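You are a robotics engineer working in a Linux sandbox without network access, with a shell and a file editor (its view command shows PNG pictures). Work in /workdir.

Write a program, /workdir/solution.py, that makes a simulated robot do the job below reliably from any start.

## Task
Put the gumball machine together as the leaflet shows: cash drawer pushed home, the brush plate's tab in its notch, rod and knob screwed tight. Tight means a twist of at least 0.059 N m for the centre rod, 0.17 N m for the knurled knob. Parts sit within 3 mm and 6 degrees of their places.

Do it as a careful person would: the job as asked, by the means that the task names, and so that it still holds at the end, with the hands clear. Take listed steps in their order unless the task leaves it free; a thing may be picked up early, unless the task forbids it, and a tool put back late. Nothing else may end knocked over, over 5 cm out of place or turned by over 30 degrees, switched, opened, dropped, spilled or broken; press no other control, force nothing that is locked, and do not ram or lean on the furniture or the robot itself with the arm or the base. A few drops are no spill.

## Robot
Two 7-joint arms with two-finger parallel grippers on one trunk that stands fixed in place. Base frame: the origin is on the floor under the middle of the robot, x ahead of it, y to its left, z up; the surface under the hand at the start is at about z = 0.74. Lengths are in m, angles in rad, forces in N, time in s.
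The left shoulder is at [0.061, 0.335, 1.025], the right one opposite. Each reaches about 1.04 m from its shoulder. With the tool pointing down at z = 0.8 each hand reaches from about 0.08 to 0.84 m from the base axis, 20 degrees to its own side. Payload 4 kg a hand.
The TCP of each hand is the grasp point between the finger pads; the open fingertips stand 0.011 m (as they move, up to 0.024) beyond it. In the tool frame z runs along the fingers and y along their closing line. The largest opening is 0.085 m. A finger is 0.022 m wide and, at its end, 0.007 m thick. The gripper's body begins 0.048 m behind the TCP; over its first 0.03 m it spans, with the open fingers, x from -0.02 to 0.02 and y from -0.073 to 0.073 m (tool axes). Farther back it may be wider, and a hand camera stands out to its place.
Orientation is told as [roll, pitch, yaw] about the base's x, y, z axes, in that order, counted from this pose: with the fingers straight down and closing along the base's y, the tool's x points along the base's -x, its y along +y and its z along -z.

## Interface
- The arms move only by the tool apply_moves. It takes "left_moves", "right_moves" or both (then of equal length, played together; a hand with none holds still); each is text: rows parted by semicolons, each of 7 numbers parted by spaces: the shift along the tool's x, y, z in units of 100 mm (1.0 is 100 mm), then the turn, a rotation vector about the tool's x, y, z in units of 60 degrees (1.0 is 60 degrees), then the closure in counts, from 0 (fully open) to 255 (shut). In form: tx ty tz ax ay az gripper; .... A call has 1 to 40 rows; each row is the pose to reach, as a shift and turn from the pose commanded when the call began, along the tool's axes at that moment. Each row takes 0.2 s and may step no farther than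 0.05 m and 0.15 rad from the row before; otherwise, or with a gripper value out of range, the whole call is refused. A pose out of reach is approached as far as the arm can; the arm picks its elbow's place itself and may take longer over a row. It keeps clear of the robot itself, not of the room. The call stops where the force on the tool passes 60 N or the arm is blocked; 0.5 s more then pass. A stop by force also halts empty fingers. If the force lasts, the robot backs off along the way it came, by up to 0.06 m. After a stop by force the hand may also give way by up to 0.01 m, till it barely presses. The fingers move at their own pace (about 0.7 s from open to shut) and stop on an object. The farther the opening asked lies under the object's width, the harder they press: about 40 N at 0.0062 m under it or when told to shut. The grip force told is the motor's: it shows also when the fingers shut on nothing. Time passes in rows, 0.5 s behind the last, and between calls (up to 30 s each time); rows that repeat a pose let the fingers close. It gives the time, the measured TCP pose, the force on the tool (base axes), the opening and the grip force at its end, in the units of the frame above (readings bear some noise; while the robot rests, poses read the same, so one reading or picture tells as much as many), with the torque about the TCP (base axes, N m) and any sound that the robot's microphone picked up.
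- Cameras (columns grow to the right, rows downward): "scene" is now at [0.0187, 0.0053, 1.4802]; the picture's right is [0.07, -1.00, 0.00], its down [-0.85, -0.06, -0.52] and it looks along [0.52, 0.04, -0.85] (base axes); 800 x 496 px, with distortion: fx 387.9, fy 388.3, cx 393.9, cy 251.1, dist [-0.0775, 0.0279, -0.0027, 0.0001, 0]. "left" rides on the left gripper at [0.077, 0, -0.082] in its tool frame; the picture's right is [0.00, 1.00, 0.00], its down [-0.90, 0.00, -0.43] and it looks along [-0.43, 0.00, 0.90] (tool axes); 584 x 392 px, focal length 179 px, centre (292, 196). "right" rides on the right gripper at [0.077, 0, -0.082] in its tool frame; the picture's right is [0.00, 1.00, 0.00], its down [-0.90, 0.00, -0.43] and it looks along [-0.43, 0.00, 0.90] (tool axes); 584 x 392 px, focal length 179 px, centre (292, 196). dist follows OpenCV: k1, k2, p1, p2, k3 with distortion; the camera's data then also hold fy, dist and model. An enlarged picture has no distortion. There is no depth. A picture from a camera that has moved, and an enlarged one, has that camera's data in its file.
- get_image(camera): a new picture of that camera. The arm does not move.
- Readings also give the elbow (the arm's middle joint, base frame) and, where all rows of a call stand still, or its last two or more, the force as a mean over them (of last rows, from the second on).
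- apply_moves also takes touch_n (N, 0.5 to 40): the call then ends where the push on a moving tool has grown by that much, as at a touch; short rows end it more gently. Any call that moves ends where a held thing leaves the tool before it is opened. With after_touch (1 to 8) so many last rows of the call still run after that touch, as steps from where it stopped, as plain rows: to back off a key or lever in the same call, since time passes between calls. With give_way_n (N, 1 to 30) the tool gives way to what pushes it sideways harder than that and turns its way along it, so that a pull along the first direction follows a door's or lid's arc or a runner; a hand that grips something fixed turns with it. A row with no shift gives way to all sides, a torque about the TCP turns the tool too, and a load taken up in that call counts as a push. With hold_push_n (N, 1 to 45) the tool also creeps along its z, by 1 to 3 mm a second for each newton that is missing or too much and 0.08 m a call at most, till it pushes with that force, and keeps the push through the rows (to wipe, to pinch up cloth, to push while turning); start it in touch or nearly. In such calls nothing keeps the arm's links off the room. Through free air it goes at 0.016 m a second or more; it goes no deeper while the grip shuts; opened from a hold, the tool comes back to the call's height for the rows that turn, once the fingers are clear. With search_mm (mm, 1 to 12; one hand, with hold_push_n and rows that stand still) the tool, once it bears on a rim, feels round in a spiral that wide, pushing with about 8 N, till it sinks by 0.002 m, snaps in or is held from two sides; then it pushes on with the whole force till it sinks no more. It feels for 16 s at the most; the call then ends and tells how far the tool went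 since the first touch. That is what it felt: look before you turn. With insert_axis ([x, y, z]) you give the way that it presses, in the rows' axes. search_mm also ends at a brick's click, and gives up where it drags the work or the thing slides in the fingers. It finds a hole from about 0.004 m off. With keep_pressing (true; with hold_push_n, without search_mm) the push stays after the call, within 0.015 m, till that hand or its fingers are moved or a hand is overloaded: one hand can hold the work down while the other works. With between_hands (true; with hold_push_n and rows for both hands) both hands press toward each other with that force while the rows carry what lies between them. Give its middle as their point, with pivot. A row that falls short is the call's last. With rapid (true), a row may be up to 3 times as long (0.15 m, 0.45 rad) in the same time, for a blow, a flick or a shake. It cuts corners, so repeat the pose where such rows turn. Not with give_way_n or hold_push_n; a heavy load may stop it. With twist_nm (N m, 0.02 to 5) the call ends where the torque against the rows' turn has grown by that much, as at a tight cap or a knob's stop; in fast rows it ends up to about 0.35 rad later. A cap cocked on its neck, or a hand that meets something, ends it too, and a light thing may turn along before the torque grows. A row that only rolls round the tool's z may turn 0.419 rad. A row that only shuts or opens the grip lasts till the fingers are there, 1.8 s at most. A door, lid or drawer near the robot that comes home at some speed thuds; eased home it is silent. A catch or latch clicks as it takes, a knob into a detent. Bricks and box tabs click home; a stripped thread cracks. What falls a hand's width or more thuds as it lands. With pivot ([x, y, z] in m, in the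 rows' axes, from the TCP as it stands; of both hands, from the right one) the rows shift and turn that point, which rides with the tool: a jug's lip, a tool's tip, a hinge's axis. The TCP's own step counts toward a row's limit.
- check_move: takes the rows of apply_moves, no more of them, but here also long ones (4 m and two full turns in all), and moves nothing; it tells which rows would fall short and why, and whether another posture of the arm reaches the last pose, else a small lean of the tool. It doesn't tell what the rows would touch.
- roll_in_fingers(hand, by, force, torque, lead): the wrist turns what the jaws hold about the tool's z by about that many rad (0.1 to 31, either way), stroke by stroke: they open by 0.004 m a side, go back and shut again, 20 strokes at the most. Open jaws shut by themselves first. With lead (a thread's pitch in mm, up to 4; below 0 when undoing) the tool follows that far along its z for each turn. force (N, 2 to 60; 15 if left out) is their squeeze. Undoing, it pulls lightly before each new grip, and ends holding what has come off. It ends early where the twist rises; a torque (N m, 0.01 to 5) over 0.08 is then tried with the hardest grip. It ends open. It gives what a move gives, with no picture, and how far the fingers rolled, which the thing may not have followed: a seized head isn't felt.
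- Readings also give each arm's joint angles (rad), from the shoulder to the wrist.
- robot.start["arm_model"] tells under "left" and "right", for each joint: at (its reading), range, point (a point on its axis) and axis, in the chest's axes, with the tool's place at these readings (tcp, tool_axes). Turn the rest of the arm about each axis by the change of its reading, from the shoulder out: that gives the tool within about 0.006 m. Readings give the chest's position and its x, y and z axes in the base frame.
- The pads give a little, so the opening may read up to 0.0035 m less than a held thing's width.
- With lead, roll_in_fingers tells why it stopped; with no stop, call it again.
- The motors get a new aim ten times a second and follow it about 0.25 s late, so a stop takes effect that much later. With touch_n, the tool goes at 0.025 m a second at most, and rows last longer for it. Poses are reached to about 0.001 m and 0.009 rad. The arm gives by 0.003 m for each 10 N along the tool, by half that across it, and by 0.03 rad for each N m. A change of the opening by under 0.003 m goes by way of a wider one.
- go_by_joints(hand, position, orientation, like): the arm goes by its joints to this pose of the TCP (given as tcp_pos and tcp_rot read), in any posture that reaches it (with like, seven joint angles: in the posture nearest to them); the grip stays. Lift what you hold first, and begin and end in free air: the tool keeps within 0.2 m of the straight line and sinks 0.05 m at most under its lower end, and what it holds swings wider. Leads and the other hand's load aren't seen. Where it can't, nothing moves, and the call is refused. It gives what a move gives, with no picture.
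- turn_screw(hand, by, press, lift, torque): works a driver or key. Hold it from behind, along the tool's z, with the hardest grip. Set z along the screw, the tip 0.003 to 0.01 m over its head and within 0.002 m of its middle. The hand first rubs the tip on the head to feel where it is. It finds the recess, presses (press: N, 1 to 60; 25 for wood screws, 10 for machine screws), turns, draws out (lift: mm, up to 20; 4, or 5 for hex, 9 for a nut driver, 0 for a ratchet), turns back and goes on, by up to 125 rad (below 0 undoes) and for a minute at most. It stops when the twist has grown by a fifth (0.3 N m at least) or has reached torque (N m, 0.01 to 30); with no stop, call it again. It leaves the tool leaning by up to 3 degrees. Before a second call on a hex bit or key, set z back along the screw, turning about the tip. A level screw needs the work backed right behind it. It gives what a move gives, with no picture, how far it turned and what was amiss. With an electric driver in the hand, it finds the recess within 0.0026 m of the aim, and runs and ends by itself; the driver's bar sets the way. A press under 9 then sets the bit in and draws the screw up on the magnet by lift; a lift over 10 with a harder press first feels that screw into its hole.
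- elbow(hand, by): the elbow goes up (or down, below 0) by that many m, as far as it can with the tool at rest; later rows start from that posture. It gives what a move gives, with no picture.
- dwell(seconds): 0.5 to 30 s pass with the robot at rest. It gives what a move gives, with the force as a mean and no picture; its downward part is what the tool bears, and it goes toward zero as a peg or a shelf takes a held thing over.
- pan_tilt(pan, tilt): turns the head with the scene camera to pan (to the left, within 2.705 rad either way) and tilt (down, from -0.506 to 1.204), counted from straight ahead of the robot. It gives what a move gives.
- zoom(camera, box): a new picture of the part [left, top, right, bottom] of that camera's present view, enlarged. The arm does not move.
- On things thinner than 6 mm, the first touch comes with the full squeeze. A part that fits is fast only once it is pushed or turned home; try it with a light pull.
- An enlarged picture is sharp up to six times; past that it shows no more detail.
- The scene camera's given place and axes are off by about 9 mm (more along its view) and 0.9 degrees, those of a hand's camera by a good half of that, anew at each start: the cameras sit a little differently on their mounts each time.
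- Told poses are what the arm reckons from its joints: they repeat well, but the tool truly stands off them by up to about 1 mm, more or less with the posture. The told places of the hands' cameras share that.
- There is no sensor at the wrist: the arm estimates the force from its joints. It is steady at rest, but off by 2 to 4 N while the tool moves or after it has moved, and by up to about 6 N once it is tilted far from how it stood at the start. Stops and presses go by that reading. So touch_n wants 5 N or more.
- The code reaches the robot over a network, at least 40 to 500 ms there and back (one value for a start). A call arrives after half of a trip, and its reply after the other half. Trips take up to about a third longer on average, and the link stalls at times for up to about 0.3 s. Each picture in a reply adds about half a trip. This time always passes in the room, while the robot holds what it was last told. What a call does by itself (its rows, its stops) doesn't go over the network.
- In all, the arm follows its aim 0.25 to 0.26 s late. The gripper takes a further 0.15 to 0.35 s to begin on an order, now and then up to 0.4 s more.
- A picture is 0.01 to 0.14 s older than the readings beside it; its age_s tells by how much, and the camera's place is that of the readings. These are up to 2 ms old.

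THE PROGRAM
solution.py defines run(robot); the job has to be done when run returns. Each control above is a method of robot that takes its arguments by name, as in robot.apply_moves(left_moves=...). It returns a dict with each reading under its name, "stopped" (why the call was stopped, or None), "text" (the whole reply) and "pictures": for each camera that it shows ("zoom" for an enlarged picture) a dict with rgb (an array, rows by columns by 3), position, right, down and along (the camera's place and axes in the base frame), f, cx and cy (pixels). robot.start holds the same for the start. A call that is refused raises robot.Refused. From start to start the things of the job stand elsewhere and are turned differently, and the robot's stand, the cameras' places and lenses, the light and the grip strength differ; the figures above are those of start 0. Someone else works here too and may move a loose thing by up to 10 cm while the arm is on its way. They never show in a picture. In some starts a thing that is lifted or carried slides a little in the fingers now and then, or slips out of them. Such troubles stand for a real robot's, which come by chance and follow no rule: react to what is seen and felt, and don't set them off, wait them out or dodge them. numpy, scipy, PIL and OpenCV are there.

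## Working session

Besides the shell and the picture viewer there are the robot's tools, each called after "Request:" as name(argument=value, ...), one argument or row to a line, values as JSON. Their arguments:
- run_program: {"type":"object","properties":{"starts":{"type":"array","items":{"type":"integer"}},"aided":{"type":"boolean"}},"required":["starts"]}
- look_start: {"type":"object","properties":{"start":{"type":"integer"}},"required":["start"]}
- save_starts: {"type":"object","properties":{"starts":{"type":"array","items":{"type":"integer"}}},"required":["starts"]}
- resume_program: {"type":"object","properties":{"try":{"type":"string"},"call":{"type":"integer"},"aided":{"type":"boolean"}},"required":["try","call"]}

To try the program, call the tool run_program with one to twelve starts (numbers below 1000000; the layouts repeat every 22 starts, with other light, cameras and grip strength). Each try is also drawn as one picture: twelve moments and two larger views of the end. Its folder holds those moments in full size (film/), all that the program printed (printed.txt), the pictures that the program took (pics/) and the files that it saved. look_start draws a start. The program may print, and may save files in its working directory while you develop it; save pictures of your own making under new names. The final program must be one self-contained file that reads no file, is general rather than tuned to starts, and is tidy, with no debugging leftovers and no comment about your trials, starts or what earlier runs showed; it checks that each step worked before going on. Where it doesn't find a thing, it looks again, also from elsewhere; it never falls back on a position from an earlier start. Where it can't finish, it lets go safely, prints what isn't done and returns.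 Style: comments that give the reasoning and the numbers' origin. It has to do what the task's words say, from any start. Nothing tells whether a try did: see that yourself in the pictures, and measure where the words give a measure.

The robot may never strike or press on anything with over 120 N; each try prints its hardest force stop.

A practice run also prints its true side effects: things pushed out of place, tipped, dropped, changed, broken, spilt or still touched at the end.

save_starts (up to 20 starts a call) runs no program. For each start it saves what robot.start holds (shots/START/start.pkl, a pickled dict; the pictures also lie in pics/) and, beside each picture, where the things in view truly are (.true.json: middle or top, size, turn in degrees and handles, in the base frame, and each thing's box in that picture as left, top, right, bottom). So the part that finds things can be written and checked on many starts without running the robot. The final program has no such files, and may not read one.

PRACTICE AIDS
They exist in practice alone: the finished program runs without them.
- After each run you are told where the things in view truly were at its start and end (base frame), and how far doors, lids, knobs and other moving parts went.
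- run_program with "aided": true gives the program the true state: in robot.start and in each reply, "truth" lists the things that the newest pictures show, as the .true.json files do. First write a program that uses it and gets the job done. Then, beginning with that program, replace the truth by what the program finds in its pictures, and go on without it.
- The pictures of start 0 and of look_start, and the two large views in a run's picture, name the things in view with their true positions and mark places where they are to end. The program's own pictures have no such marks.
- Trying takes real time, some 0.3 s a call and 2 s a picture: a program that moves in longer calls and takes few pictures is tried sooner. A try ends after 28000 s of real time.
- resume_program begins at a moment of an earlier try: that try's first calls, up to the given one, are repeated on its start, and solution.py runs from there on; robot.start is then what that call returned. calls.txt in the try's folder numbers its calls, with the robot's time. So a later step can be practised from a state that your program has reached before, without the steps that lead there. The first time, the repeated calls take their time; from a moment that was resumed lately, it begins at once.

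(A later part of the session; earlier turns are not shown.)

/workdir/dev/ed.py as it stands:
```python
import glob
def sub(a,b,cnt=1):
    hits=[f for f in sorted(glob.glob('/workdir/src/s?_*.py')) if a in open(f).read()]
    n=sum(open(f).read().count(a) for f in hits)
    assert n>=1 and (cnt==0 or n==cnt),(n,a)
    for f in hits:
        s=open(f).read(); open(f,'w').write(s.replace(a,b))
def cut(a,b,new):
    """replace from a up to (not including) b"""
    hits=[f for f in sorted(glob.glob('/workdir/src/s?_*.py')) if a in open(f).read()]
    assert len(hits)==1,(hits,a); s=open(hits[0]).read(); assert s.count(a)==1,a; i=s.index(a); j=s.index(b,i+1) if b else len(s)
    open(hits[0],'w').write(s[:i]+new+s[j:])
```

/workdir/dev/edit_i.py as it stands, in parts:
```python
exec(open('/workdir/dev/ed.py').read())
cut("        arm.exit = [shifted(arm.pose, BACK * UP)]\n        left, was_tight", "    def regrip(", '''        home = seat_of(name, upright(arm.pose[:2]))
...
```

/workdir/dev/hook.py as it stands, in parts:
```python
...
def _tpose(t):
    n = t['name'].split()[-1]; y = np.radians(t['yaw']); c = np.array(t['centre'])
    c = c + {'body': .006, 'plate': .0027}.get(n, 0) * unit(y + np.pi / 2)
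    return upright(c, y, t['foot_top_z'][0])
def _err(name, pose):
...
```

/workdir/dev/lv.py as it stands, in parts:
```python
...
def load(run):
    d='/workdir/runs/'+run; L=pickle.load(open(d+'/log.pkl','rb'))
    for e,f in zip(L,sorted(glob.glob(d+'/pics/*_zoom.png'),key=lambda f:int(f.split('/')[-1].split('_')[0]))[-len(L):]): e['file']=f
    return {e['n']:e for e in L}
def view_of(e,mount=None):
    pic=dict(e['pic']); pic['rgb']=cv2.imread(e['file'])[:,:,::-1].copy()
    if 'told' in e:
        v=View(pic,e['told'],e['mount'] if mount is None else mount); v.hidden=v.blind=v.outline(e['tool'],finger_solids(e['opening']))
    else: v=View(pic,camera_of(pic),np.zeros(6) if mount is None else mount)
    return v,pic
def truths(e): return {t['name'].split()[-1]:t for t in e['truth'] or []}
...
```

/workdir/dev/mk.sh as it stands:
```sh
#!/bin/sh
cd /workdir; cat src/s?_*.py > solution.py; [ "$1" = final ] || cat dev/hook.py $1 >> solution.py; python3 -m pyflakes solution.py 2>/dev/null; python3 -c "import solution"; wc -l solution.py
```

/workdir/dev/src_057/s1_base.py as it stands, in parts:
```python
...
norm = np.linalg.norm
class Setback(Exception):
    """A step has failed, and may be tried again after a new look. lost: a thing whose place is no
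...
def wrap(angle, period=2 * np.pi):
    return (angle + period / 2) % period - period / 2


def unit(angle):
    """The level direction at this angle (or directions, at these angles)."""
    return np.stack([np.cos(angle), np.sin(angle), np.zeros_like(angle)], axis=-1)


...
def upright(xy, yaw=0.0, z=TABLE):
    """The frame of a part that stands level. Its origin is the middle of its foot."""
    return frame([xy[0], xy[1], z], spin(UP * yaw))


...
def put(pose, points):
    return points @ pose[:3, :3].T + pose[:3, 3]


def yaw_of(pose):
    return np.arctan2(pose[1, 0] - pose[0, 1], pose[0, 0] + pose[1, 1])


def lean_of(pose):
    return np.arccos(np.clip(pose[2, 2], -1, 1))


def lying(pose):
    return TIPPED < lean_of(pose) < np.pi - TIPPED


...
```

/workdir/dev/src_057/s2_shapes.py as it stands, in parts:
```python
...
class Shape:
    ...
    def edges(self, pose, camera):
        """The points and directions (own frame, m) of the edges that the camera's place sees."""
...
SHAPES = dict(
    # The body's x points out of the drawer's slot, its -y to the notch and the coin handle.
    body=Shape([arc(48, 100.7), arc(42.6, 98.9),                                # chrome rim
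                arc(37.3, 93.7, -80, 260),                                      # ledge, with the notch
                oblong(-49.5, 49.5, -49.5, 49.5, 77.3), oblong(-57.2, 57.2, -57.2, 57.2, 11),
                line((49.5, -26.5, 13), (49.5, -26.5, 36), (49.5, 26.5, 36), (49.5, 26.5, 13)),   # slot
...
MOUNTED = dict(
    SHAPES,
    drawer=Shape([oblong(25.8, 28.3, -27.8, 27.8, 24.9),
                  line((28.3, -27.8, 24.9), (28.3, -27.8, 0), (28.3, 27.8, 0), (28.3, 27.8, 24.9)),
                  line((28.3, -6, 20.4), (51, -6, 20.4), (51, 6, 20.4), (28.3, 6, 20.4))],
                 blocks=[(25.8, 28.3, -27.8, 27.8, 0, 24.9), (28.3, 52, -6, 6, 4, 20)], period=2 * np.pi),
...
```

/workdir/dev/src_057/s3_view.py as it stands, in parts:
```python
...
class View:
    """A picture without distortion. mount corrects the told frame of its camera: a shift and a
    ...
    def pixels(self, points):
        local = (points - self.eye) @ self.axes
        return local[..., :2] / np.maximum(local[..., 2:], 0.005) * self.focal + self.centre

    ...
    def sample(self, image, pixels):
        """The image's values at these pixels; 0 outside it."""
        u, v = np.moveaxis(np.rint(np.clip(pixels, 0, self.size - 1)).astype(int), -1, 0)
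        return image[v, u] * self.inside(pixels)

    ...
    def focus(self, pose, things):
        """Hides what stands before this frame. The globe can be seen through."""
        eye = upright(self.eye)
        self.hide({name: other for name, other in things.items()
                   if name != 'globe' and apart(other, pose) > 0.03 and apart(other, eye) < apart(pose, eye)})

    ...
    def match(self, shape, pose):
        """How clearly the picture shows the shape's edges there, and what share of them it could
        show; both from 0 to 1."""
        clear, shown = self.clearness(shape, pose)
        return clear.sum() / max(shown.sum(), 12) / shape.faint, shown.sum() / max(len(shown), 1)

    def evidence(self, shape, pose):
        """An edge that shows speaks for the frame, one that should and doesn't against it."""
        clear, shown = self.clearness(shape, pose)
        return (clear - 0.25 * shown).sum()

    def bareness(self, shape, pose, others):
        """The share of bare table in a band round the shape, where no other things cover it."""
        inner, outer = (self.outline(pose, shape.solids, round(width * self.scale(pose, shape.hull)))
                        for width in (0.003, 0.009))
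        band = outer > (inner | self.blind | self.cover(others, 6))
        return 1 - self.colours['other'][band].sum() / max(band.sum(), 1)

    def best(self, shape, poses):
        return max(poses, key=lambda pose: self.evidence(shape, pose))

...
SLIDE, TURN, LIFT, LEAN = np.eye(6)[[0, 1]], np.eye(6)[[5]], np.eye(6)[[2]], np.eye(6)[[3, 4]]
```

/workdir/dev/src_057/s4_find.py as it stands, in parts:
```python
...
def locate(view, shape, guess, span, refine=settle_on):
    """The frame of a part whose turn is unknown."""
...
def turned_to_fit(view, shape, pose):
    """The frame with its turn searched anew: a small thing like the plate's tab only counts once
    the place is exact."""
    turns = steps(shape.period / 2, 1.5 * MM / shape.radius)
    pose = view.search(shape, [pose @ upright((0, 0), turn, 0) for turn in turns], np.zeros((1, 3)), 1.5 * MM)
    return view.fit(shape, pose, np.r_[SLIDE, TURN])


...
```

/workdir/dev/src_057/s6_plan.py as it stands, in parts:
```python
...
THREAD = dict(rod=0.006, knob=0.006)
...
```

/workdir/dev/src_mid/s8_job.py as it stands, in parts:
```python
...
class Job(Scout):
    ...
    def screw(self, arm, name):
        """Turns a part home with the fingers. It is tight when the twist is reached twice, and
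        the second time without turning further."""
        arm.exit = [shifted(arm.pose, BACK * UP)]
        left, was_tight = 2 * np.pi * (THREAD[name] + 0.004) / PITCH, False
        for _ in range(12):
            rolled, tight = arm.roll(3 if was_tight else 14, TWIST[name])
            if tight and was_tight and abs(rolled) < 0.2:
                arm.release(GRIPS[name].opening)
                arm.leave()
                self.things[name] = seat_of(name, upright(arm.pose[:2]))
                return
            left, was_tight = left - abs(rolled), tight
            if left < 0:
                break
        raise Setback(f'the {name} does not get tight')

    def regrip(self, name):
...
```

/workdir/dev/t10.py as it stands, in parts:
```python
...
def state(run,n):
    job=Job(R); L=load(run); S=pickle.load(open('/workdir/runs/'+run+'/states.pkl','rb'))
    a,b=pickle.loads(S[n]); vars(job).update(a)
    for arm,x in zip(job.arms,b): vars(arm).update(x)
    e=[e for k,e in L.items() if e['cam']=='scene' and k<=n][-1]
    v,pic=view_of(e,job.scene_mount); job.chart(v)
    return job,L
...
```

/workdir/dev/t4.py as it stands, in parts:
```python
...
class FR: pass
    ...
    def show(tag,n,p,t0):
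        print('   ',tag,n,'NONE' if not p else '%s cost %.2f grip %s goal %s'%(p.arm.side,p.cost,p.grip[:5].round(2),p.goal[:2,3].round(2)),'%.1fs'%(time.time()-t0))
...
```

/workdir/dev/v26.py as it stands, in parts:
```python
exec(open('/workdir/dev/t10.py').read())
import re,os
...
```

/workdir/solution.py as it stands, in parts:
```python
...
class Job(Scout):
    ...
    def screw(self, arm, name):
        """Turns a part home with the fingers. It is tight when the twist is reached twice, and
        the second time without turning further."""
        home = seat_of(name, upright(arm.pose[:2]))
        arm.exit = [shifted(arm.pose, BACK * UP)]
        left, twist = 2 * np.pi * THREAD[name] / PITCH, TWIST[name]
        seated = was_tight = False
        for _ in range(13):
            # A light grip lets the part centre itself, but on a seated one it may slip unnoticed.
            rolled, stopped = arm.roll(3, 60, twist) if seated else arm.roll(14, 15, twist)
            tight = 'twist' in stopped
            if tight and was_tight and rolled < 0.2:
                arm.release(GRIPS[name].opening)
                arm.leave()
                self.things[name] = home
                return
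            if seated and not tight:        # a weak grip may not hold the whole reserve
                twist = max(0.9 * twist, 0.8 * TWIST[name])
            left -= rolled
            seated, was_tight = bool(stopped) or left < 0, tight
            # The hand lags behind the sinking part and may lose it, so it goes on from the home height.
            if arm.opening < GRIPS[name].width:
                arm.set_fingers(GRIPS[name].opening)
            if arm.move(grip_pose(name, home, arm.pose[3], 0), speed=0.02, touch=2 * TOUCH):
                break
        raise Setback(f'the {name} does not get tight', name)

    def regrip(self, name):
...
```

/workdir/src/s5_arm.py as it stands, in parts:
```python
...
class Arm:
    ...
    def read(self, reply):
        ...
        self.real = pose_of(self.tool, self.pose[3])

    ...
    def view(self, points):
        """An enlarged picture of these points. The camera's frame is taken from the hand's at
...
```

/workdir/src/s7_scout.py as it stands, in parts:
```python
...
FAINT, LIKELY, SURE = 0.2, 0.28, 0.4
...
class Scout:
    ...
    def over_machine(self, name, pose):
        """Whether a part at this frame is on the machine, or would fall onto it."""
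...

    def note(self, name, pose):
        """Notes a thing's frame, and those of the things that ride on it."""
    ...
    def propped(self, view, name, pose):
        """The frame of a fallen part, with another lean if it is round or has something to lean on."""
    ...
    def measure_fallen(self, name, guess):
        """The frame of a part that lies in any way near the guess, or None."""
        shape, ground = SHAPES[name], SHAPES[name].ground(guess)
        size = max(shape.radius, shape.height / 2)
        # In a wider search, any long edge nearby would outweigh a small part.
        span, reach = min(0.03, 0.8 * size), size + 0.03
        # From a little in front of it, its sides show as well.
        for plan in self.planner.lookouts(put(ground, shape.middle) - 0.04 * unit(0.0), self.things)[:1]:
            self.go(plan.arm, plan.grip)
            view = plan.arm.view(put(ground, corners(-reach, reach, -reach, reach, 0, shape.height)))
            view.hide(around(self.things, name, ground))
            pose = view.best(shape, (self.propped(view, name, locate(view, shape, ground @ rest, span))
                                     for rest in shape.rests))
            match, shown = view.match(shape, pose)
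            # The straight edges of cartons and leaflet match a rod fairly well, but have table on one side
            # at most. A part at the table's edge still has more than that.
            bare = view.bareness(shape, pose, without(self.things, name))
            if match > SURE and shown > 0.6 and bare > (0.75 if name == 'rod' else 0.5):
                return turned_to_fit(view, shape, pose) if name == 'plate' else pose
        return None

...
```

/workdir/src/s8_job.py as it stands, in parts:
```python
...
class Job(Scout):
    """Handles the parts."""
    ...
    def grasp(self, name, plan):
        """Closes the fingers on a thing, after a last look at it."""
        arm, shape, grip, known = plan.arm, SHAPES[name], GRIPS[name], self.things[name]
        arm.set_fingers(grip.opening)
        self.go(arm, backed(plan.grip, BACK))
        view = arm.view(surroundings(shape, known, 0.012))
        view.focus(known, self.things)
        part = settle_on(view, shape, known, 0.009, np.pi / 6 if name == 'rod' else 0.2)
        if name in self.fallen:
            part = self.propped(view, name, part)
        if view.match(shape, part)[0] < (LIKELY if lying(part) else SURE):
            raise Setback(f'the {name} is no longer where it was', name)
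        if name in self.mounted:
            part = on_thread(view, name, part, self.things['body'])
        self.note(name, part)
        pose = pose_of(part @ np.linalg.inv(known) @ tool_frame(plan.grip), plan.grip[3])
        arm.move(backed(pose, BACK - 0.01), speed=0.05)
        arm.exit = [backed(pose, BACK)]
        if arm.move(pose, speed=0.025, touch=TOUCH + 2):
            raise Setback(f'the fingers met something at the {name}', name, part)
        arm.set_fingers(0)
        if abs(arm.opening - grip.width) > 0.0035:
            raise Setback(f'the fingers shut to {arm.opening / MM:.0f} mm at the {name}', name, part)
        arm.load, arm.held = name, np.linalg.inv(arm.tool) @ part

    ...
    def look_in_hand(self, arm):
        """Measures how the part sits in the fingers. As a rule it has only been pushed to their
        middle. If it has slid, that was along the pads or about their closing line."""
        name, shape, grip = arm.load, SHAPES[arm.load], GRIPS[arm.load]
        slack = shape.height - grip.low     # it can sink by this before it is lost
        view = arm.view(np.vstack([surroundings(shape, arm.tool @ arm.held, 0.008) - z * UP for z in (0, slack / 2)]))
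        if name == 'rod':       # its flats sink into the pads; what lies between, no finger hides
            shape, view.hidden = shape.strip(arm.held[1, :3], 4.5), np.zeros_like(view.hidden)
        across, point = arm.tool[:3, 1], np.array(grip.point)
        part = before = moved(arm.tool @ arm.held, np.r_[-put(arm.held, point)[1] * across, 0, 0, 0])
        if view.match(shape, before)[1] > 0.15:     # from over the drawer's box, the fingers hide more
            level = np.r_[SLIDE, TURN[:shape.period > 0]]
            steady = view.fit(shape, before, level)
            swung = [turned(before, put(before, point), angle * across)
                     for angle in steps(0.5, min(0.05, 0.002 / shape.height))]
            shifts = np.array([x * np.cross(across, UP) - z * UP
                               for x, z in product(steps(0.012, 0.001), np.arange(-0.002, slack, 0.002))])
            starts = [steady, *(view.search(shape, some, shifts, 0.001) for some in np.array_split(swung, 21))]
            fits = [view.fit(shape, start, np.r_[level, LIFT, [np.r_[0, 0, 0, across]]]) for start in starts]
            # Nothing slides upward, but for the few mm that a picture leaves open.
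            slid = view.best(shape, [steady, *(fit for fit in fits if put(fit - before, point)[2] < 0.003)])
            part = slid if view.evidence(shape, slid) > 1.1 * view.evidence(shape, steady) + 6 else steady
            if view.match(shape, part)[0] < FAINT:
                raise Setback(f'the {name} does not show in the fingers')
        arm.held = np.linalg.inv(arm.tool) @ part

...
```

```bash
cd /workdir; grep -n "" runs/057_start19/printed.txt | sed -n '11,14p;45,100p;182,206p' | cut -c1-330; python3 dev/lv.py 057_start19 3 164 166 174 201 211 218
```

```text
11:[37 88s]   measure knob m 0.72/1.00 lean 0.0 err [-4.2 -4.1  0.8] tt0
12:[57 143s] calibrated left [ 2.3  7.2 -5.4 11.8  5.  -0.2]
13:[77 200s] calibrated right [ -3.3  -4.9  -2.   -1.9   2.5 -11.4]
14:[79 208s] scene [ 9.9  7.5  2.2 15.3 10.5 -4.6] | body [-2.  -0.4  0. ] y-0.4 rod [-3.1 -0.9  0. ] y-0.3 block [-3.1 -0.9  0. ] y-0.3 lid [-0.7 -0.2  0. ] wheel [ 0.3 -0.3  0. ] drawer [0.7 0.  0. ] y-0.3 ring [ 0.4 -0.   0. ] plate [-1.2 -1.5  0. ] y-0.0 globe [-1.5 -1.3  0. ] knob [-0.4  0.3  0. ]
45:[153 352s] GRASP plate left h 0.38 t 0.00 cost 0.38
46:[157 359s]   grasp plate m 0.84/1.00 lean 0.0 err [-0.7 -1.2  0. ] y0.0 tt0
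47:[160 365s]   opening 32.9
48:[164 373s]   look_in_hand plate m 0.56/0.59 lean 0.1 err [-1.3  0.1  0.1] y0.3 tt0
49:[164 373s]   look_in_hand plate m 0.60/0.59 lean 0.1 err [-1.3 -0.   0.1] y7.8 tt0
50:[164 373s]   held: grip point at [ 0.1 -0.  18.4] lean 0.1
51:[166 375s]   sight body m 0.82/0.72 lean 0.0 err [-1.3 -0.   0. ] y-0.4 tt0
52:[168 380s]   lowered short 0.1 off [ 0.1 -0.4] F [-0.7  0.7  0.9]
53:[170 387s]   lowered short 2.5 off [0.2 0.3] F [-0.4  1.5  1.7]
54:Trying again: the plate does not go down.
55:[171 388s] PUT BACK plate
56:[174 395s]   look_in_hand plate m 0.65/0.59 lean 0.2 err [-0.6 -0.9  2.5] y7.8 tt4
57:[174 395s]   look_in_hand plate m 0.85/0.59 lean 4.5 err [-1.5 -0.9  2.4] y10.2 tt4
58:[174 395s]   held: grip point at [-0.   0.1 18.5] lean 4.5
59:[176 400s]   lowered short -0.1 off [ 0.7 -0.6] F [-0.3  0.7  4.3]
60:[180 408s] GRASP plate left h 0.06 t 0.00 cost 0.18
61:[184 415s]   grasp plate m 0.82/1.00 lean 0.0 err [-1.1 -0.9  0. ] y-0.5 tt0
62:[187 422s]   opening 32.9
63:[191 431s]   look_in_hand plate m 0.56/0.59 lean 0.0 err [-1.5 -0.2  0. ] y-0.4 tt0
64:[191 431s]   look_in_hand plate m 0.56/0.58 lean 0.0 err [-1.5 -0.   0. ] y14.9 tt0
65:[191 431s]   held: grip point at [ 0.3 -0.  17.8] lean 0.0
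66:[193 433s]   sight body m 0.81/0.73 lean 0.0 err [-1.7 -0.2  0. ] y-0.5 tt0
67:[195 438s]   lowered short -0.1 off [ 0.3 -0.2] F [-0.5  0.5  1.5]
68:[197 445s]   lowered short 2.3 off [-0.2  0.3] F [0.  1.  2.2]
69:Trying again: the plate does not go down.
70:[198 446s] PUT BACK plate
71:[201 453s]   look_in_hand plate m 0.65/0.58 lean 0.1 err [-1.2 -1.5  2.4] y15.4 tt4
72:[201 453s]   look_in_hand plate m 0.83/0.58 lean 4.6 err [-2.1 -1.6  2.3] y28.8 tt4
73:[201 453s]   held: grip point at [ 0.2  0.  17.9] lean 4.6
74:[203 458s]   lowered short 0.3 off [0.2 0.2] F [-1.2  1.   5.3]
75:[207 466s] GRASP plate left h 0.19 t 0.00 cost 0.18
76:[211 473s]   grasp plate m 0.74/1.00 lean 0.0 err [-1.2 -0.6  0. ] y29.3 tt0
77:[214 480s]   opening 32.6
78:[218 488s]   look_in_hand plate m 0.44/0.59 lean 0.2 err [-1.  -1.   0.4] y26.6 tt0
79:[218 488s]   look_in_hand plate m 0.57/0.60 lean 0.2 err [-1.  -0.4  0.4] y16.6 tt0
80:[218 488s]   held: grip point at [-0.  -0.  19.1] lean 0.2
81:[220 491s]   sight body m 0.83/0.72 lean 0.0 err [-1.4 -0.2  0. ] y-0.4 tt0
82:[222 495s]   lowered short 0.1 off [-0.1  0.4] F [ 0.1 -0.1 -0.5]
83:[224 502s]   lowered short 3.1 off [-0.3  0.1] F [-0.2  0.6  0.9]
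84:Trying again: the plate does not go down.
85:[225 503s] PUT BACK plate
86:[228 510s]   look_in_hand plate m 0.63/0.60 lean 0.3 err [-0.6 -1.2  3.1] y14.4 tt3
87:[228 510s]   look_in_hand plate m 0.62/0.59 lean 0.3 err [-0.2 -1.3  3.1] y43.9 tt3
88:[228 510s]   held: grip point at [ 0.3  0.1 19.1] lean 0.3
89:[230 516s]   lowered short 0.5 off [ 0.7 -0.3] F [-0.5  0.7  1.5]
90:[234 523s] GRASP plate left h -0.24 t 0.00 cost 0.18
91:[238 531s]   grasp plate m 0.74/1.00 lean 0.0 err [-1.7 -1.4  0. ] y33.6 tt0
92:[241 537s]   opening 32.9
93:[245 547s]   look_in_hand plate m 0.42/0.60 lean 0.3 err [-1.7 -0.6 -0.6] y32.2 tt0
94:[245 547s]   look_in_hand plate m 0.59/0.61 lean 0.3 err [-1.7 -0.  -0.6] y25.6 tt0
95:[245 547s]   held: grip point at [ 0.2 -0.  19.3] lean 0.3
96:[247 550s]   sight body m 0.79/0.72 lean 0.0 err [-1.5  0.   0. ] y-0.4 tt0
97:[249 554s]   lowered short -0.2 off [ 0.3 -0.1] F [-0.2 -0.7  0.8]
98:[251 561s]   lowered short 2.9 off [-1.   0.4] F [-0.1  1.3  1.2]
99:Trying again: the plate does not go down.
100:[252 562s] PUT BACK plate
182:[399 876s] GRASP plate left h -0.91 t 0.00 cost 0.21
183:[403 882s]   grasp plate m 0.84/1.00 lean 0.0 err [-1.7 -1.9  0. ] y-0.1 tt0
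184:[406 889s]   opening 32.9
185:[410 899s]   look_in_hand plate m 0.49/0.59 lean 0.1 err [-1.8 -0.3 -0.3] y-0.7 tt0
186:[410 899s]   look_in_hand plate m 0.60/0.59 lean 0.1 err [-1.8  0.1 -0.3] y-12.9 tt0
187:[410 899s]   held: grip point at [ 0.3 -0.  17.9] lean 0.1
188:[412 901s]   sight body m 0.83/0.72 lean 0.0 err [-1.2  0.   0. ] y-0.4 tt0
189:[414 906s]   lowered short 0.2 off [ 0.6 -0. ] F [0.3 0.2 1.1]
190:[416 912s]   lowered short 2.2 off [0.4 0.1] F [-0.5  0.8  1.1]
191:Trying again: the plate does not go down.
192:[417 913s] PUT BACK plate
193:[420 921s]   look_in_hand plate m 0.65/0.59 lean 0.1 err [-1.3 -0.7  1.7] y-12.2 tt3
194:[420 921s]   look_in_hand plate m 0.81/0.59 lean 4.6 err [-2.1 -0.8  1.7] y-33.5 tt3
195:[420 921s]   held: grip point at [ 0.3  0.2 17.9] lean 4.6
196:[422 925s]   lowered short 0.3 off [0.6 0.1] F [0.4 0.1 2.9]
197:[426 933s] GRASP plate left h -0.29 t 0.00 cost 0.18
198:[430 940s]   grasp plate m 0.74/1.00 lean 0.0 err [-1.3 -1.7  0. ] y-24.2 tt0
199:[433 946s]   opening 31.4
200:[437 955s]   look_in_hand plate m 0.31/0.59 lean 0.1 err [-1.7 -1.1 -0.3] y-19.6 tt0
201:[437 955s]   look_in_hand plate m 0.57/0.61 lean 0.1 err [-1.6 -0.3 -0.3] y-1.6 tt0
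202:[437 955s]   held: grip point at [ 0.7 -0.  19.5] lean 0.1
203:[439 957s]   sight body m 0.84/0.71 lean 0.0 err [-1.5 -0.   0. ] y-0.4 tt0
204:[441 962s]   lowered short 0.0 off [0.3 0.4] F [-0.4  0.9 -0.5]
205:[443 968s]   lowered short 0.0 off [0.7 0.6] F [0.5 1.  3. ]
206:[447 972s]   sits_right plate m 0.64/1.00 lean 0.0 err [-1.5  0.6  0. ] y-0.4 tt0
```

View /workdir/pics/m1.png

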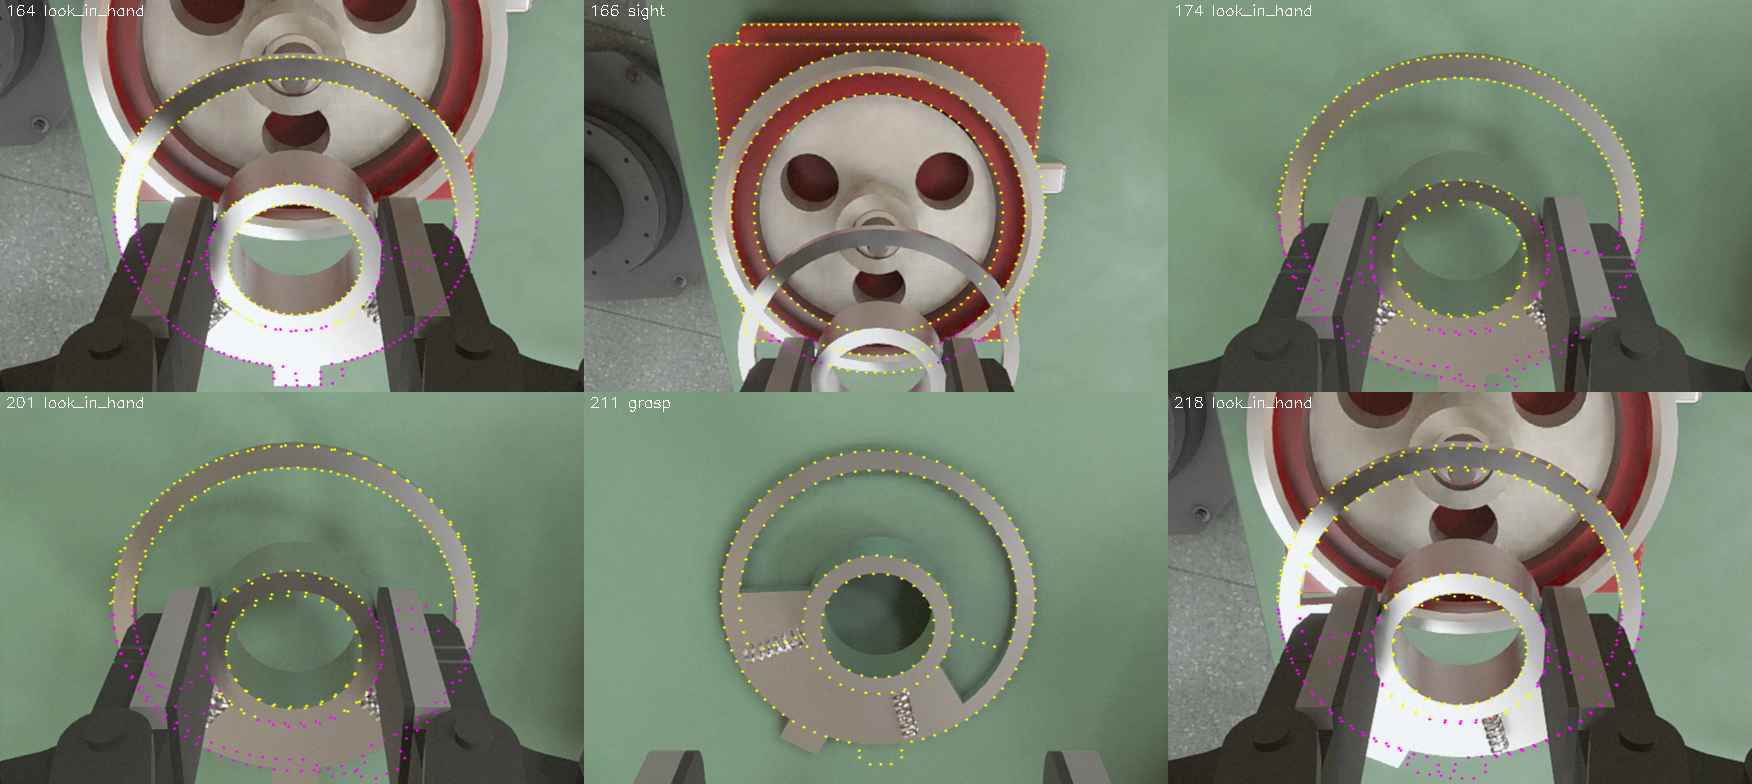

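```bash
cd /workdir; python3 - <<'F'
exec(open('/workdir/dev/ed.py').read())
sub('''    def bareness(self''','''    def tells_turn(self, shape, pose):
        """Whether edges are in sight that move when the shape turns about its axis. Circles don't."""
        points, directions = shape.edges(pose, self.eye)
        telling = abs((points * directions)[:, :2].sum(axis=1)) > 0.3 * norm(points[:, :2], axis=1)
        return self.sample(1 - self.hidden, self.pixels(put(pose, points[telling]))).sum() >= 6

    def bareness(self''')
sub('''            level = np.r_[SLIDE, TURN[:shape.period > 0]]
''','''            level = np.r_[SLIDE, TURN[:name == 'rod' or int(view.tells_turn(shape, before))]]
''')
sub('''        if view.match(shape, part)[0] < (LIKELY if lying(part) else SURE):
            raise Setback(f'the {name} is no longer where it was', name)
''','''        if view.match(shape, part)[0] < (LIKELY if lying(part) else SURE):
            raise Setback(f'the {name} is no longer where it was', name)
        if name == 'plate':     # nearly round, it matches fairly well at any turn
            other = turned_to_fit(view, shape, part)
            if abs(wrap(yaw_of(other) - yaw_of(part))) > 0.05 and view.best(shape, (part, other)) is other:
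                self.note(name, other)
                raise Setback('the plate has been turned')
''')
sub('''            pose = view.best(shape, (self.propped(view, name, locate(view, shape, ground @ rest, span))
                                     for rest in shape.rests))
''','''            starts = [ground @ rest for rest in shape.rests]
            if name in THREAD and self.over_machine(name, guess):       # it may be screwed in
                starts += [ground @ upright((0, 0), z=-share * THREAD[name]) for share in (0.5, 1)]
            pose = view.best(shape, (self.propped(view, name, locate(view, shape, start, span)) for start in starts))
''')
F
cat > dev/v27.py <<'F'
exec(open('/workdir/dev/t10.py').read())
import os
np.set_printoptions(precision=1,suppress=True,linewidth=200)
def tp(t):
    n=t['name'].split()[-1]; y=np.radians(t['yaw']); c=np.array(t['centre'])+{'body':.006,'plate':.0027}.get(n,0)*unit(y+np.pi/2)
    return upright(c,y,t['foot_top_z'][0])
class A:
    pass
mode=sys.argv[1]
for d in sorted(glob.glob('/workdir/runs/0[345]*/log.pkl')):
    run=d.split('/')[-2]
    if run[:3] not in ('030','039','048','057'): continue
    L=load(run); k=0
    for n,e in L.items():
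        T=truths(e).get('plate')
        if not T: continue
        ey=lambda p:np.degrees(wrap(yaw_of(p)-np.radians(T['yaw'])))
        if mode=='hand' and e.get('why')=='look_in_hand' and e['load']=='plate' and k<3:
            k+=1; v,pic=view_of(e); sh=SHAPES['plate']; a=A(); a.load='plate'; a.tool=e['tool']; a.held=e['held']; a.view=lambda p:v
            before=e['tool']@e['held']
            pts,dr=sh.edges(before,v.eye); tel=abs((pts*dr)[:,:2].sum(1))>0.3*norm(pts[:,:2],axis=1)
            cnt=v.sample(1-v.hidden,v.pixels(put(before,pts[tel]))).sum()
            old=e['fits'][-1][2]
            try: Job.look_in_hand(None,a)
            except Setback as s: print(s)
            print(run,n,'tab dir',e['held'][:2,1],'telling',cnt,'before %.1f old %.1f new %.1f'%(ey(before),ey(old),ey(a.tool@a.held)),'xy',(a.tool@a.held-old)[:3,3]*1000,flush=True)
        if mode=='grasp' and e.get('why')=='grasp' and e.get('fits') and e['fits'][0][0]=='plate':
            v,pic=view_of(e); sh=SHAPES['plate']; part=e['fits'][0][2]; v.focus(part,e['things']); o=turned_to_fit(v,sh,part)
            print(run,n,'was %.1f other %.1f'%(ey(part),ey(o)),'ev %.0f %.0f'%(v.evidence(sh,part),v.evidence(sh,o)),'TURNED' if abs(wrap(yaw_of(o)-yaw_of(part)))>.05 and v.best(sh,(part,o)) is o else '',flush=True)
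if mode=='grasp':
    job,L=state('057_start19',485); e=L[485]; v,pic=view_of(e); arm=[a for a in job.arms if a.side==e['cam']][0]
    job.go=lambda *a:None
    for a in job.arms: a.view=lambda p:v
    r=job.measure_fallen('rod',job.things['rod']); print('rod',None if r is None else (r[:3,3]*1000,v.match(SHAPES['rod'],r),lean_of(r)),truths(e)['rod']['centre'],truths(e)['rod']['foot_top_z'])
F
(timeout 280 python3 dev/v27.py hand > /tmp/h.txt 2>&1 &) ; timeout 280 python3 dev/v27.py grasp; sleep 20; cat /tmp/h.txt
```

```text
030_start28 156 was -0.3 other -0.3 ev 120 120 
030_start30 150 was -0.5 other -0.5 ev 125 125 
030_start31 139 was -0.0 other -0.0 ev 115 115 
030_start33 163 was -0.5 other -0.5 ev 111 111 
039_start44 193 was 0.4 other 0.4 ev 114 114 
039_start45 170 was 0.0 other 0.0 ev 105 105 
039_start46 160 was -0.1 other -0.1 ev 122 122 
039_start47 155 was 0.3 other 0.3 ev 112 112 
039_start48 165 was 0.2 other 0.2 ev 121 121 
039_start49 254 was 0.3 other 0.3 ev 120 120 
039_start50 183 was -0.4 other -0.4 ev 125 125 
039_start53 155 was -0.1 other -0.1 ev 114 114 
039_start54 189 was -0.5 other -0.5 ev 113 113 
039_start54 206 was -0.3 other -0.3 ev 124 124 
039_start55 166 was -0.2 other -0.2 ev 109 109 
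048_start46 162 was -0.1 other -0.1 ev 122 122 
048_start49 158 was 0.3 other 0.3 ev 120 120 
048_start51 198 was 0.3 other 0.3 ev 106 106 
048_start52 154 was -0.4 other -0.4 ev 126 126 
057_start19 157 was 0.0 other 0.0 ev 109 109 
057_start19 184 was -0.5 other -0.5 ev 106 106 
057_start19 211 was 29.3 other 0.1 ev 91 110 TURNED
057_start19 238 was 33.6 other 0.3 ev 91 112 TURNED
057_start19 265 was -0.3 other -0.3 ev 110 110 
057_start19 292 was -24.6 other -0.1 ev 89 108 TURNED
057_start19 319 was -34.6 other -0.4 ev 90 109 TURNED
057_start19 346 was -0.1 other -0.1 ev 109 109 
057_start19 373 was 25.2 other 0.2 ev 91 110 TURNED
057_start19 403 was -0.1 other -0.1 ev 111 111 
057_start19 430 was -24.2 other -0.5 ev 91 110 TURNED
057_start33 158 was -0.4 other -0.4 ev 106 106 
rod None [0.529, 0.151, 0.913] [0.846, 0.981]
030_start28 163 tab dir [-1. -0.] telling 6 before -0.2 old -0.0 new -0.0 xy [0. 0. 0.]
030_start30 157 tab dir [-1.  0.] telling 6 before -0.5 old -0.3 new -0.3 xy [0. 0. 0.]
030_start31 147 tab dir [-0. -1.] telling 8 before 0.5 old 0.5 new 0.5 xy [ 0. -0.  0.]
030_start33 171 tab dir [1. 0.] telling 0 before 0.4 old 0.4 new 0.4 xy [-0.  0.  0.]
039_start44 200 tab dir [-1.  0.] telling 6 before -0.0 old -0.1 new -0.1 xy [0. 0. 0.]
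039_start45 177 tab dir [ 1. -0.] telling 4 before -0.4 old -0.0 new -0.4 xy [0. 0. 0.]
039_start46 167 tab dir [-1. -0.] telling 6 before 0.0 old 0.2 new 0.2 xy [-0.  0.  0.]
039_start47 162 tab dir [1. 0.] telling 4 before 0.1 old -0.1 new 0.1 xy [-0.  0.  0.]
039_start48 172 tab dir [-1. -0.] telling 6 before 0.6 old 0.7 new 0.7 xy [0. 0. 0.]
039_start49 262 tab dir [-1.  0.] telling 6 before 0.1 old -0.0 new -0.0 xy [0. 0. 0.]
039_start50 190 tab dir [-1.  0.] telling 6 before -0.6 old -0.4 new -0.4 xy [0. 0. 0.]
039_start53 163 tab dir [-0. -1.] telling 8 before 0.1 old 1.1 new 1.1 xy [0. 0. 0.]
039_start54 196 tab dir [-0. -1.] telling 9 before 0.3 old 0.3 new 0.3 xy [0. 0. 0.]
039_start54 213 tab dir [-1. -0.] telling 6 before 0.1 old -0.0 new -0.0 xy [0. 0. 0.]
039_start55 174 tab dir [ 1. -0.] telling 4 before 0.4 old 0.3 new 0.4 xy [-0.  0.  0.]
048_start46 169 tab dir [-1. -0.] telling 6 before -0.0 old -0.2 new -0.2 xy [ 0. -0.  0.]
048_start49 166 tab dir [-1.  0.] telling 6 before 0.4 old 0.2 new 0.2 xy [0. 0. 0.]
048_start51 205 tab dir [ 1. -0.] telling 4 before 0.3 old 0.2 new 0.3 xy [ 0.  0. -0.]
048_start52 161 tab dir [-1. -0.] telling 6 before 0.2 old 0.1 new 0.1 xy [0. 0. 0.]
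057_start19 164 tab dir [ 1. -0.] telling 0 before 0.3 old 7.8 new 0.3 xy [ 0.  -0.1  0. ]
057_start19 174 tab dir [ 1.  -0.1] telling 0 before 7.8 old 10.2 new 7.8 xy [-0.1  0.  -0.1]
057_start19 191 tab dir [1. 0.] telling 0 before -0.4 old 14.9 new -0.4 xy [-0.  -0.1  0. ]
057_start33 166 tab dir [ 1. -0.] telling 0 before -0.1 old -0.2 new -0.1 xy [-0.  0.  0.]
```

```bash
cd /workdir; python3 - <<'F'
exec(open('/workdir/dev/ed.py').read())
cut("    def tells_turn(self","    def bareness(self","")
sub('''            level = np.r_[SLIDE, TURN[:name == 'rod' or int(view.tells_turn(shape, before))]]
''','''            # The plate keeps the turn seen at the grasp: with its tab hidden, only circles show.
            level = np.r_[SLIDE, TURN[:name in ('drawer', 'rod')]]
''')
F
cat > dev/v28.py <<'F'
exec(open('/workdir/dev/t10.py').read())
np.set_printoptions(precision=1,suppress=True,linewidth=200)
om,ob=View.match,View.bareness
def m(v,s,p):
    r=om(v,s,p); print('match',r,p[:3,3]*1000,lean_of(p)); return r
def b(v,*a):
    r=ob(v,*a); print('bare',r); return r
View.match,View.bareness=m,b
for run,n,nm in (('057_start19',485,'rod'),('057_start33',204,'rod'),('057_start33',315,'knob')):
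    job,L=state(run,n); e=L[n]; v,pic=view_of(e)
    job.go=lambda *a:None
    for a in job.arms: a.view=lambda p:v
    r=job.measure_fallen(nm,job.things[nm]); print(nm,r is not None,truths(e)[nm]['centre'],truths(e)[nm]['foot_top_z'], 'mounted model', r is None or om(v,MOUNTED[nm],r))
F
python3 dev/v28.py; python3 dev/lv.py 057_start19 1 485
```

```text
match (np.float64(0.3872588655594457), np.float64(1.0)) [527.5 151.3 850. ] 0.0
bare 1.0
rod False [0.529, 0.151, 0.913] [0.846, 0.981] mounted model True
match (np.float64(0.4776911145068347), np.float64(1.0)) [508.4 -20.7 850. ] 0.0
bare 1.0
rod True [0.509, -0.021, 0.913] [0.846, 0.981] mounted model (np.float64(0.5042237106350314), np.float64(1.0))
match (np.float64(0.7903979824557519), np.float64(1.0)) [510.5 -20.8 972.5] 0.0983039429367746
bare 1.0
knob True [0.509, -0.021, 0.981] [0.972, 0.991] mounted model (np.float64(0.7903979824557519), np.float64(1.0))
```

View /workdir/pics/m1.png

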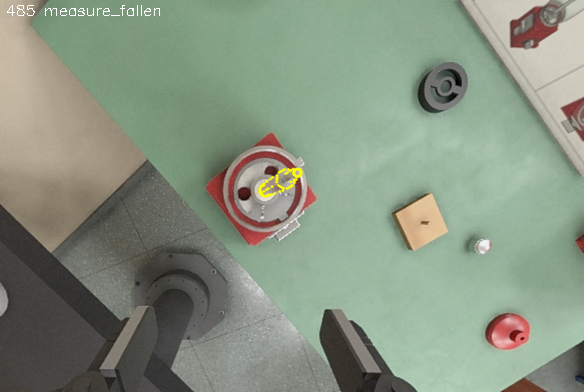

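```bash
cd /workdir; python3 - <<'F'
exec(open('/workdir/dev/ed.py').read())
sub('''            starts = [ground @ rest for rest in shape.rests]
            if name in THREAD and self.over_machine(name, guess):       # it may be screwed in
                starts += [ground @ upright((0, 0), z=-share * THREAD[name]) for share in (0.5, 1)]
            pose = view.best(shape, (self.propped(view, name, locate(view, shape, start, span)) for start in starts))
''','''            pose = view.best(shape, (self.propped(view, name, locate(view, shape, ground @ rest, span))
                                     for rest in shape.rests))
''')
sub("        raise Setback(f'the {name} does not get tight', name)\n","        raise Setback(f'the {name} does not get tight')\n")
F
sh dev/mk.sh final; diff dev/final_049.py solution.py; awk 'length>120{print FILENAME": "FNR": "$0}' solution.py; grep -n -i "start [0-9]\|trial\|earlier run\|debug\|open(\|truth" solution.py; sed -i "s/cnt=v.sample.*/cnt=0/" dev/v27.py; timeout 100 python3 dev/v27.py hand | tail -6
```

```text
2239 solution.py
751a752,756
> def closure_for(opening):
>     """A count of closure is 0.335 mm."""
>     return int(np.clip(round((0.0853 - opening) / 0.000335), 0, 255))
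> 
> 
787,791c792
<         # The last joint is mid-range when the camera is on the far side, so it tells the winding.
<         start = robot.start[side + '_tcp_pos']
<         self.pose = np.r_[start, self.azimuth(start) - self.sign * robot.start[side + '_joint angles'][6], 0, 0]
<         self.read(robot.start)
<         self.follow()
---
>         self.take_over(robot.start)
810a812,819
>     def take_over(self, reply):
>         """Goes on from a pose that no rows have led to. The last joint is mid-range when the camera
>         is on the far side, so it tells how the heading is wound."""
>         place, last_joint = reply[self.side + '_tcp_pos'], reply[self.side + '_joint angles'][6]
>         self.pose = np.r_[place, self.azimuth(place) - self.sign * last_joint, 0, 0]
>         self.read(reply)
>         self.follow()
> 
833,835c842,843
<                 self.read(self.robot.go_by_joints(hand=self.side, position=self.parking[:3].tolist(),
<                                                   orientation=turn.tolist(), like=PLAIN_POSTURE))
<                 self.follow()
---
>                 self.take_over(self.robot.go_by_joints(hand=self.side, position=self.parking[:3].tolist(),
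>                                                        orientation=turn.tolist(), like=PLAIN_POSTURE))
920,921c928
<         """A count of closure is 0.335 mm."""
<         self.closure = int(np.clip(round((0.0853 - opening) / 0.000335), 0, 255))
---
>         self.closure = closure_for(opening)
928,929c935,936
<     def roll(self, angle, torque):
<         """Screws with the fingers. Returns how far they turned, and whether the twist was reached."""
---
>     def roll(self, angle, squeeze, twist):
>         """Screws in with the fingers. Returns how far they turned, and why they stopped, if they did."""
931,936c938,941
<         reply = self.robot.roll_in_fingers(hand=self.side, by=angle, force=15, torque=torque,
<                                            lead=float(np.copysign(PITCH / MM, angle)))
<         self.read(reply)
<         self.follow()
<         self.closure = int(np.clip(round((0.0853 - self.opening) / 0.000335), 0, 255))
<         return reply['fingers rolled'], 'twist' in (reply['stopped'] or '')
---
>         reply = self.robot.roll_in_fingers(hand=self.side, by=angle, force=squeeze, torque=twist, lead=PITCH / MM)
>         self.take_over(reply)
>         self.closure = closure_for(self.opening)
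>         return abs(reply['fingers rolled']), reply['stopped'] or ''
1008a1014,1022
> def on_thread(view, name, pose, axis):
>     """The frame of a part that stands on its thread. A picture hardly tells how far it is screwed in,
>     so it is slid along the line of sight to where that passes the machine's axis."""
>     sight = put(pose, GRIPS[name].point[2] * UP) - view.eye
>     frames = (moved(pose, np.r_[sight * (TABLE + height - pose[2, 3]) / sight[2], 0, 0, 0])
>               for height in SEAT[name] + np.linspace(0, THREAD[name], 7))
>     return min(frames, key=lambda place: apart(place, axis))
> 
> 
1164,1165c1178,1179
<     def sighting(self, arm, hover, base, things):
<         """A pose near the hovering one, from which the camera sees the base past the held part."""
---
>     def sighting(self, arm, hovers, base, things):
>         """A pose near one of the hovering ones, from which the camera sees the base past the held part."""
1167c1181,1182
<         for back, side, rise in product((0.045, 0.025), (0, 0.04, -0.04, 0.08, -0.08, 0.14, -0.14), (0.005, 0.04, 0.08)):
---
>         sides = (0, 0.04, -0.04, 0.08, -0.08, 0.14, -0.14)
>         for hover, back, side, rise in product(hovers, (0.045, 0.025), sides, (0.005, 0.04, 0.08)):
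1175c1190
<         return cheapest(options).grip if options else hover
---
>         return cheapest(options).grip if options else hovers[0]
1617c1632
<             if apart(pose, landing) < 0.003 and pose[2, 3] < landing[2, 3] + 0.002:
---
>             if apart(pose, landing) < THREAD[name] and pose[2, 3] < landing[2, 3] + 0.002:
1646c1661,1662
<             return view.fit(shape, pose, np.r_[SLIDE, LIFT, np.c_[np.zeros((2, 3)), pose[:3, :2].T]], (4, 2.5, 1.5, 0.8))
---
>             leans = np.c_[np.zeros((2, 3)), pose[:3, :2].T]
>             return view.fit(shape, pose, np.r_[SLIDE, LIFT, leans], (4, 2.5, 1.5, 0.8))
1770c1786
< TWIST = dict(rod=0.12, knob=0.26)
---
> TWIST = dict(rod=0.12, knob=0.25)
1772c1788
< DEEP = 0.0015       # a part that stops within this of its seat's height is down
---
> DEEP = 0.0015       # a part that stops within this of its seat is home: half of the 3 mm allowed
1799a1816,1822
>         if name == 'plate':     # nearly round, it matches fairly well at any turn
>             other = turned_to_fit(view, shape, part)
>             if abs(wrap(yaw_of(other) - yaw_of(part))) > 0.05 and view.best(shape, (part, other)) is other:
>                 self.note(name, other)
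>                 raise Setback('the plate has been turned')
>         if name in self.mounted:
>             part = on_thread(view, name, part, self.things['body'])
1820a1844,1847
>             if name in THREAD and self.over_machine(name, part):
>                 self.mounted.append(name)
>                 self.fallen.discard(name)
>                 raise Setback(f'the {name} is held by its thread')
1836c1863,1864
<             level = np.r_[SLIDE, TURN[:shape.period > 0]]
---
>             # The plate keeps the turn seen at the grasp: with its tab hidden, only circles show.
>             level = np.r_[SLIDE, TURN[:name in ('drawer', 'rod')]]
1948,1949c1976,1977
<     def sight(self, arm, name, hover):
<         """Carries the part near its hovering frame, and measures it and what it goes onto.
---
>     def sight(self, arm, name, *hovers):
>         """Carries the part near one of these hovering frames, and measures it and what it goes onto.
1953c1981,1982
<         self.go(arm, self.planner.sighting(arm, arm.pose_for(hover, arm.held), base, self.things))
---
>         poses = [arm.pose_for(hover, arm.held) for hover in hovers]
>         self.go(arm, self.planner.sighting(arm, poses, base, self.things))
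2025a2055
>         home = seat_of(name, upright(arm.pose[:2]))
2027,2030c2057,2063
<         left, was_tight = 2 * np.pi * (THREAD[name] + 0.004) / PITCH, False
<         for _ in range(12):
<             rolled, tight = arm.roll(3 if was_tight else 14, TWIST[name])
<             if tight and was_tight and abs(rolled) < 0.2:
---
>         left, twist = 2 * np.pi * THREAD[name] / PITCH, TWIST[name]
>         seated = was_tight = False
>         for _ in range(13):
>             # A light grip lets the part centre itself, but on a seated one it may slip unnoticed.
>             rolled, stopped = arm.roll(3, 60, twist) if seated else arm.roll(14, 15, twist)
>             tight = 'twist' in stopped
>             if tight and was_tight and rolled < 0.2:
2033c2066
<                 self.things[name] = seat_of(name, upright(arm.pose[:2]))
---
>                 self.things[name] = home
2035,2036c2068,2075
<             left, was_tight = left - abs(rolled), tight
<             if left < 0:
---
>             if seated and not tight:        # a weak grip may not hold the whole reserve
>                 twist = max(0.9 * twist, 0.8 * TWIST[name])
>             left -= rolled
>             seated, was_tight = bool(stopped) or left < 0, tight
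>             # The hand lags behind the sinking part and may lose it, so it goes on from the home height.
>             if arm.opening < GRIPS[name].width:
>                 arm.set_fingers(GRIPS[name].opening)
>             if arm.move(grip_pose(name, home, arm.pose[3], 0), speed=0.02, touch=2 * TOUCH):
2038c2077
<         raise Setback(f'the {name} does not get tight', name)
---
>         raise Setback(f'the {name} does not get tight')
2052c2091,2093
<             body = self.sight(arm, name, seat_of(name, self.things['body'], HOVER[name] + 0.03, DRAWER_CLEAR))
---
>             # From before the slot the camera has little of the body in view; from over it, most.
>             body = self.sight(arm, name, *(seat_of(name, self.things['body'], height, out) for height, out in
>                                            ((0.05, DRAWER_CLEAR), (HOVER['wheel'], 0.05), (HOVER['wheel'], 0))))
2095c2136
<             if gap < MM:
---
>             if gap < DEEP:
048_start51 205 tab dir [ 1. -0.] telling 0 before 0.3 old 0.2 new 0.3 xy [ 0.  0. -0.]
048_start52 161 tab dir [-1. -0.] telling 0 before 0.2 old 0.1 new 0.2 xy [ 0. -0.  0.]
057_start19 164 tab dir [ 1. -0.] telling 0 before 0.3 old 7.8 new 0.3 xy [ 0.  -0.1  0. ]
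057_start19 174 tab dir [ 1.  -0.1] telling 0 before 7.8 old 10.2 new 7.8 xy [-0.1  0.  -0.1]
057_start19 191 tab dir [1. 0.] telling 0 before -0.4 old 14.9 new -0.4 xy [-0.  -0.1  0. ]
057_start33 166 tab dir [ 1. -0.] telling 0 before -0.1 old -0.2 new -0.1 xy [-0.  0.  0.]
```

```bash
cd /workdir; ls; wc -l solution.py; cp solution.py dev/final_058.py; rm -rf dev/src_058; cp -r src dev/src_058; python3 -m pyflakes solution.py; ls -d */ | head -50; ls tries 2>/dev/null | tail -20
```

```text
dev
pics
runs
shots
solution.py
src
start0
2239 solution.py
dev/
pics/
runs/
shots/
src/
start0/
python3.13: No module named pyflakes
```

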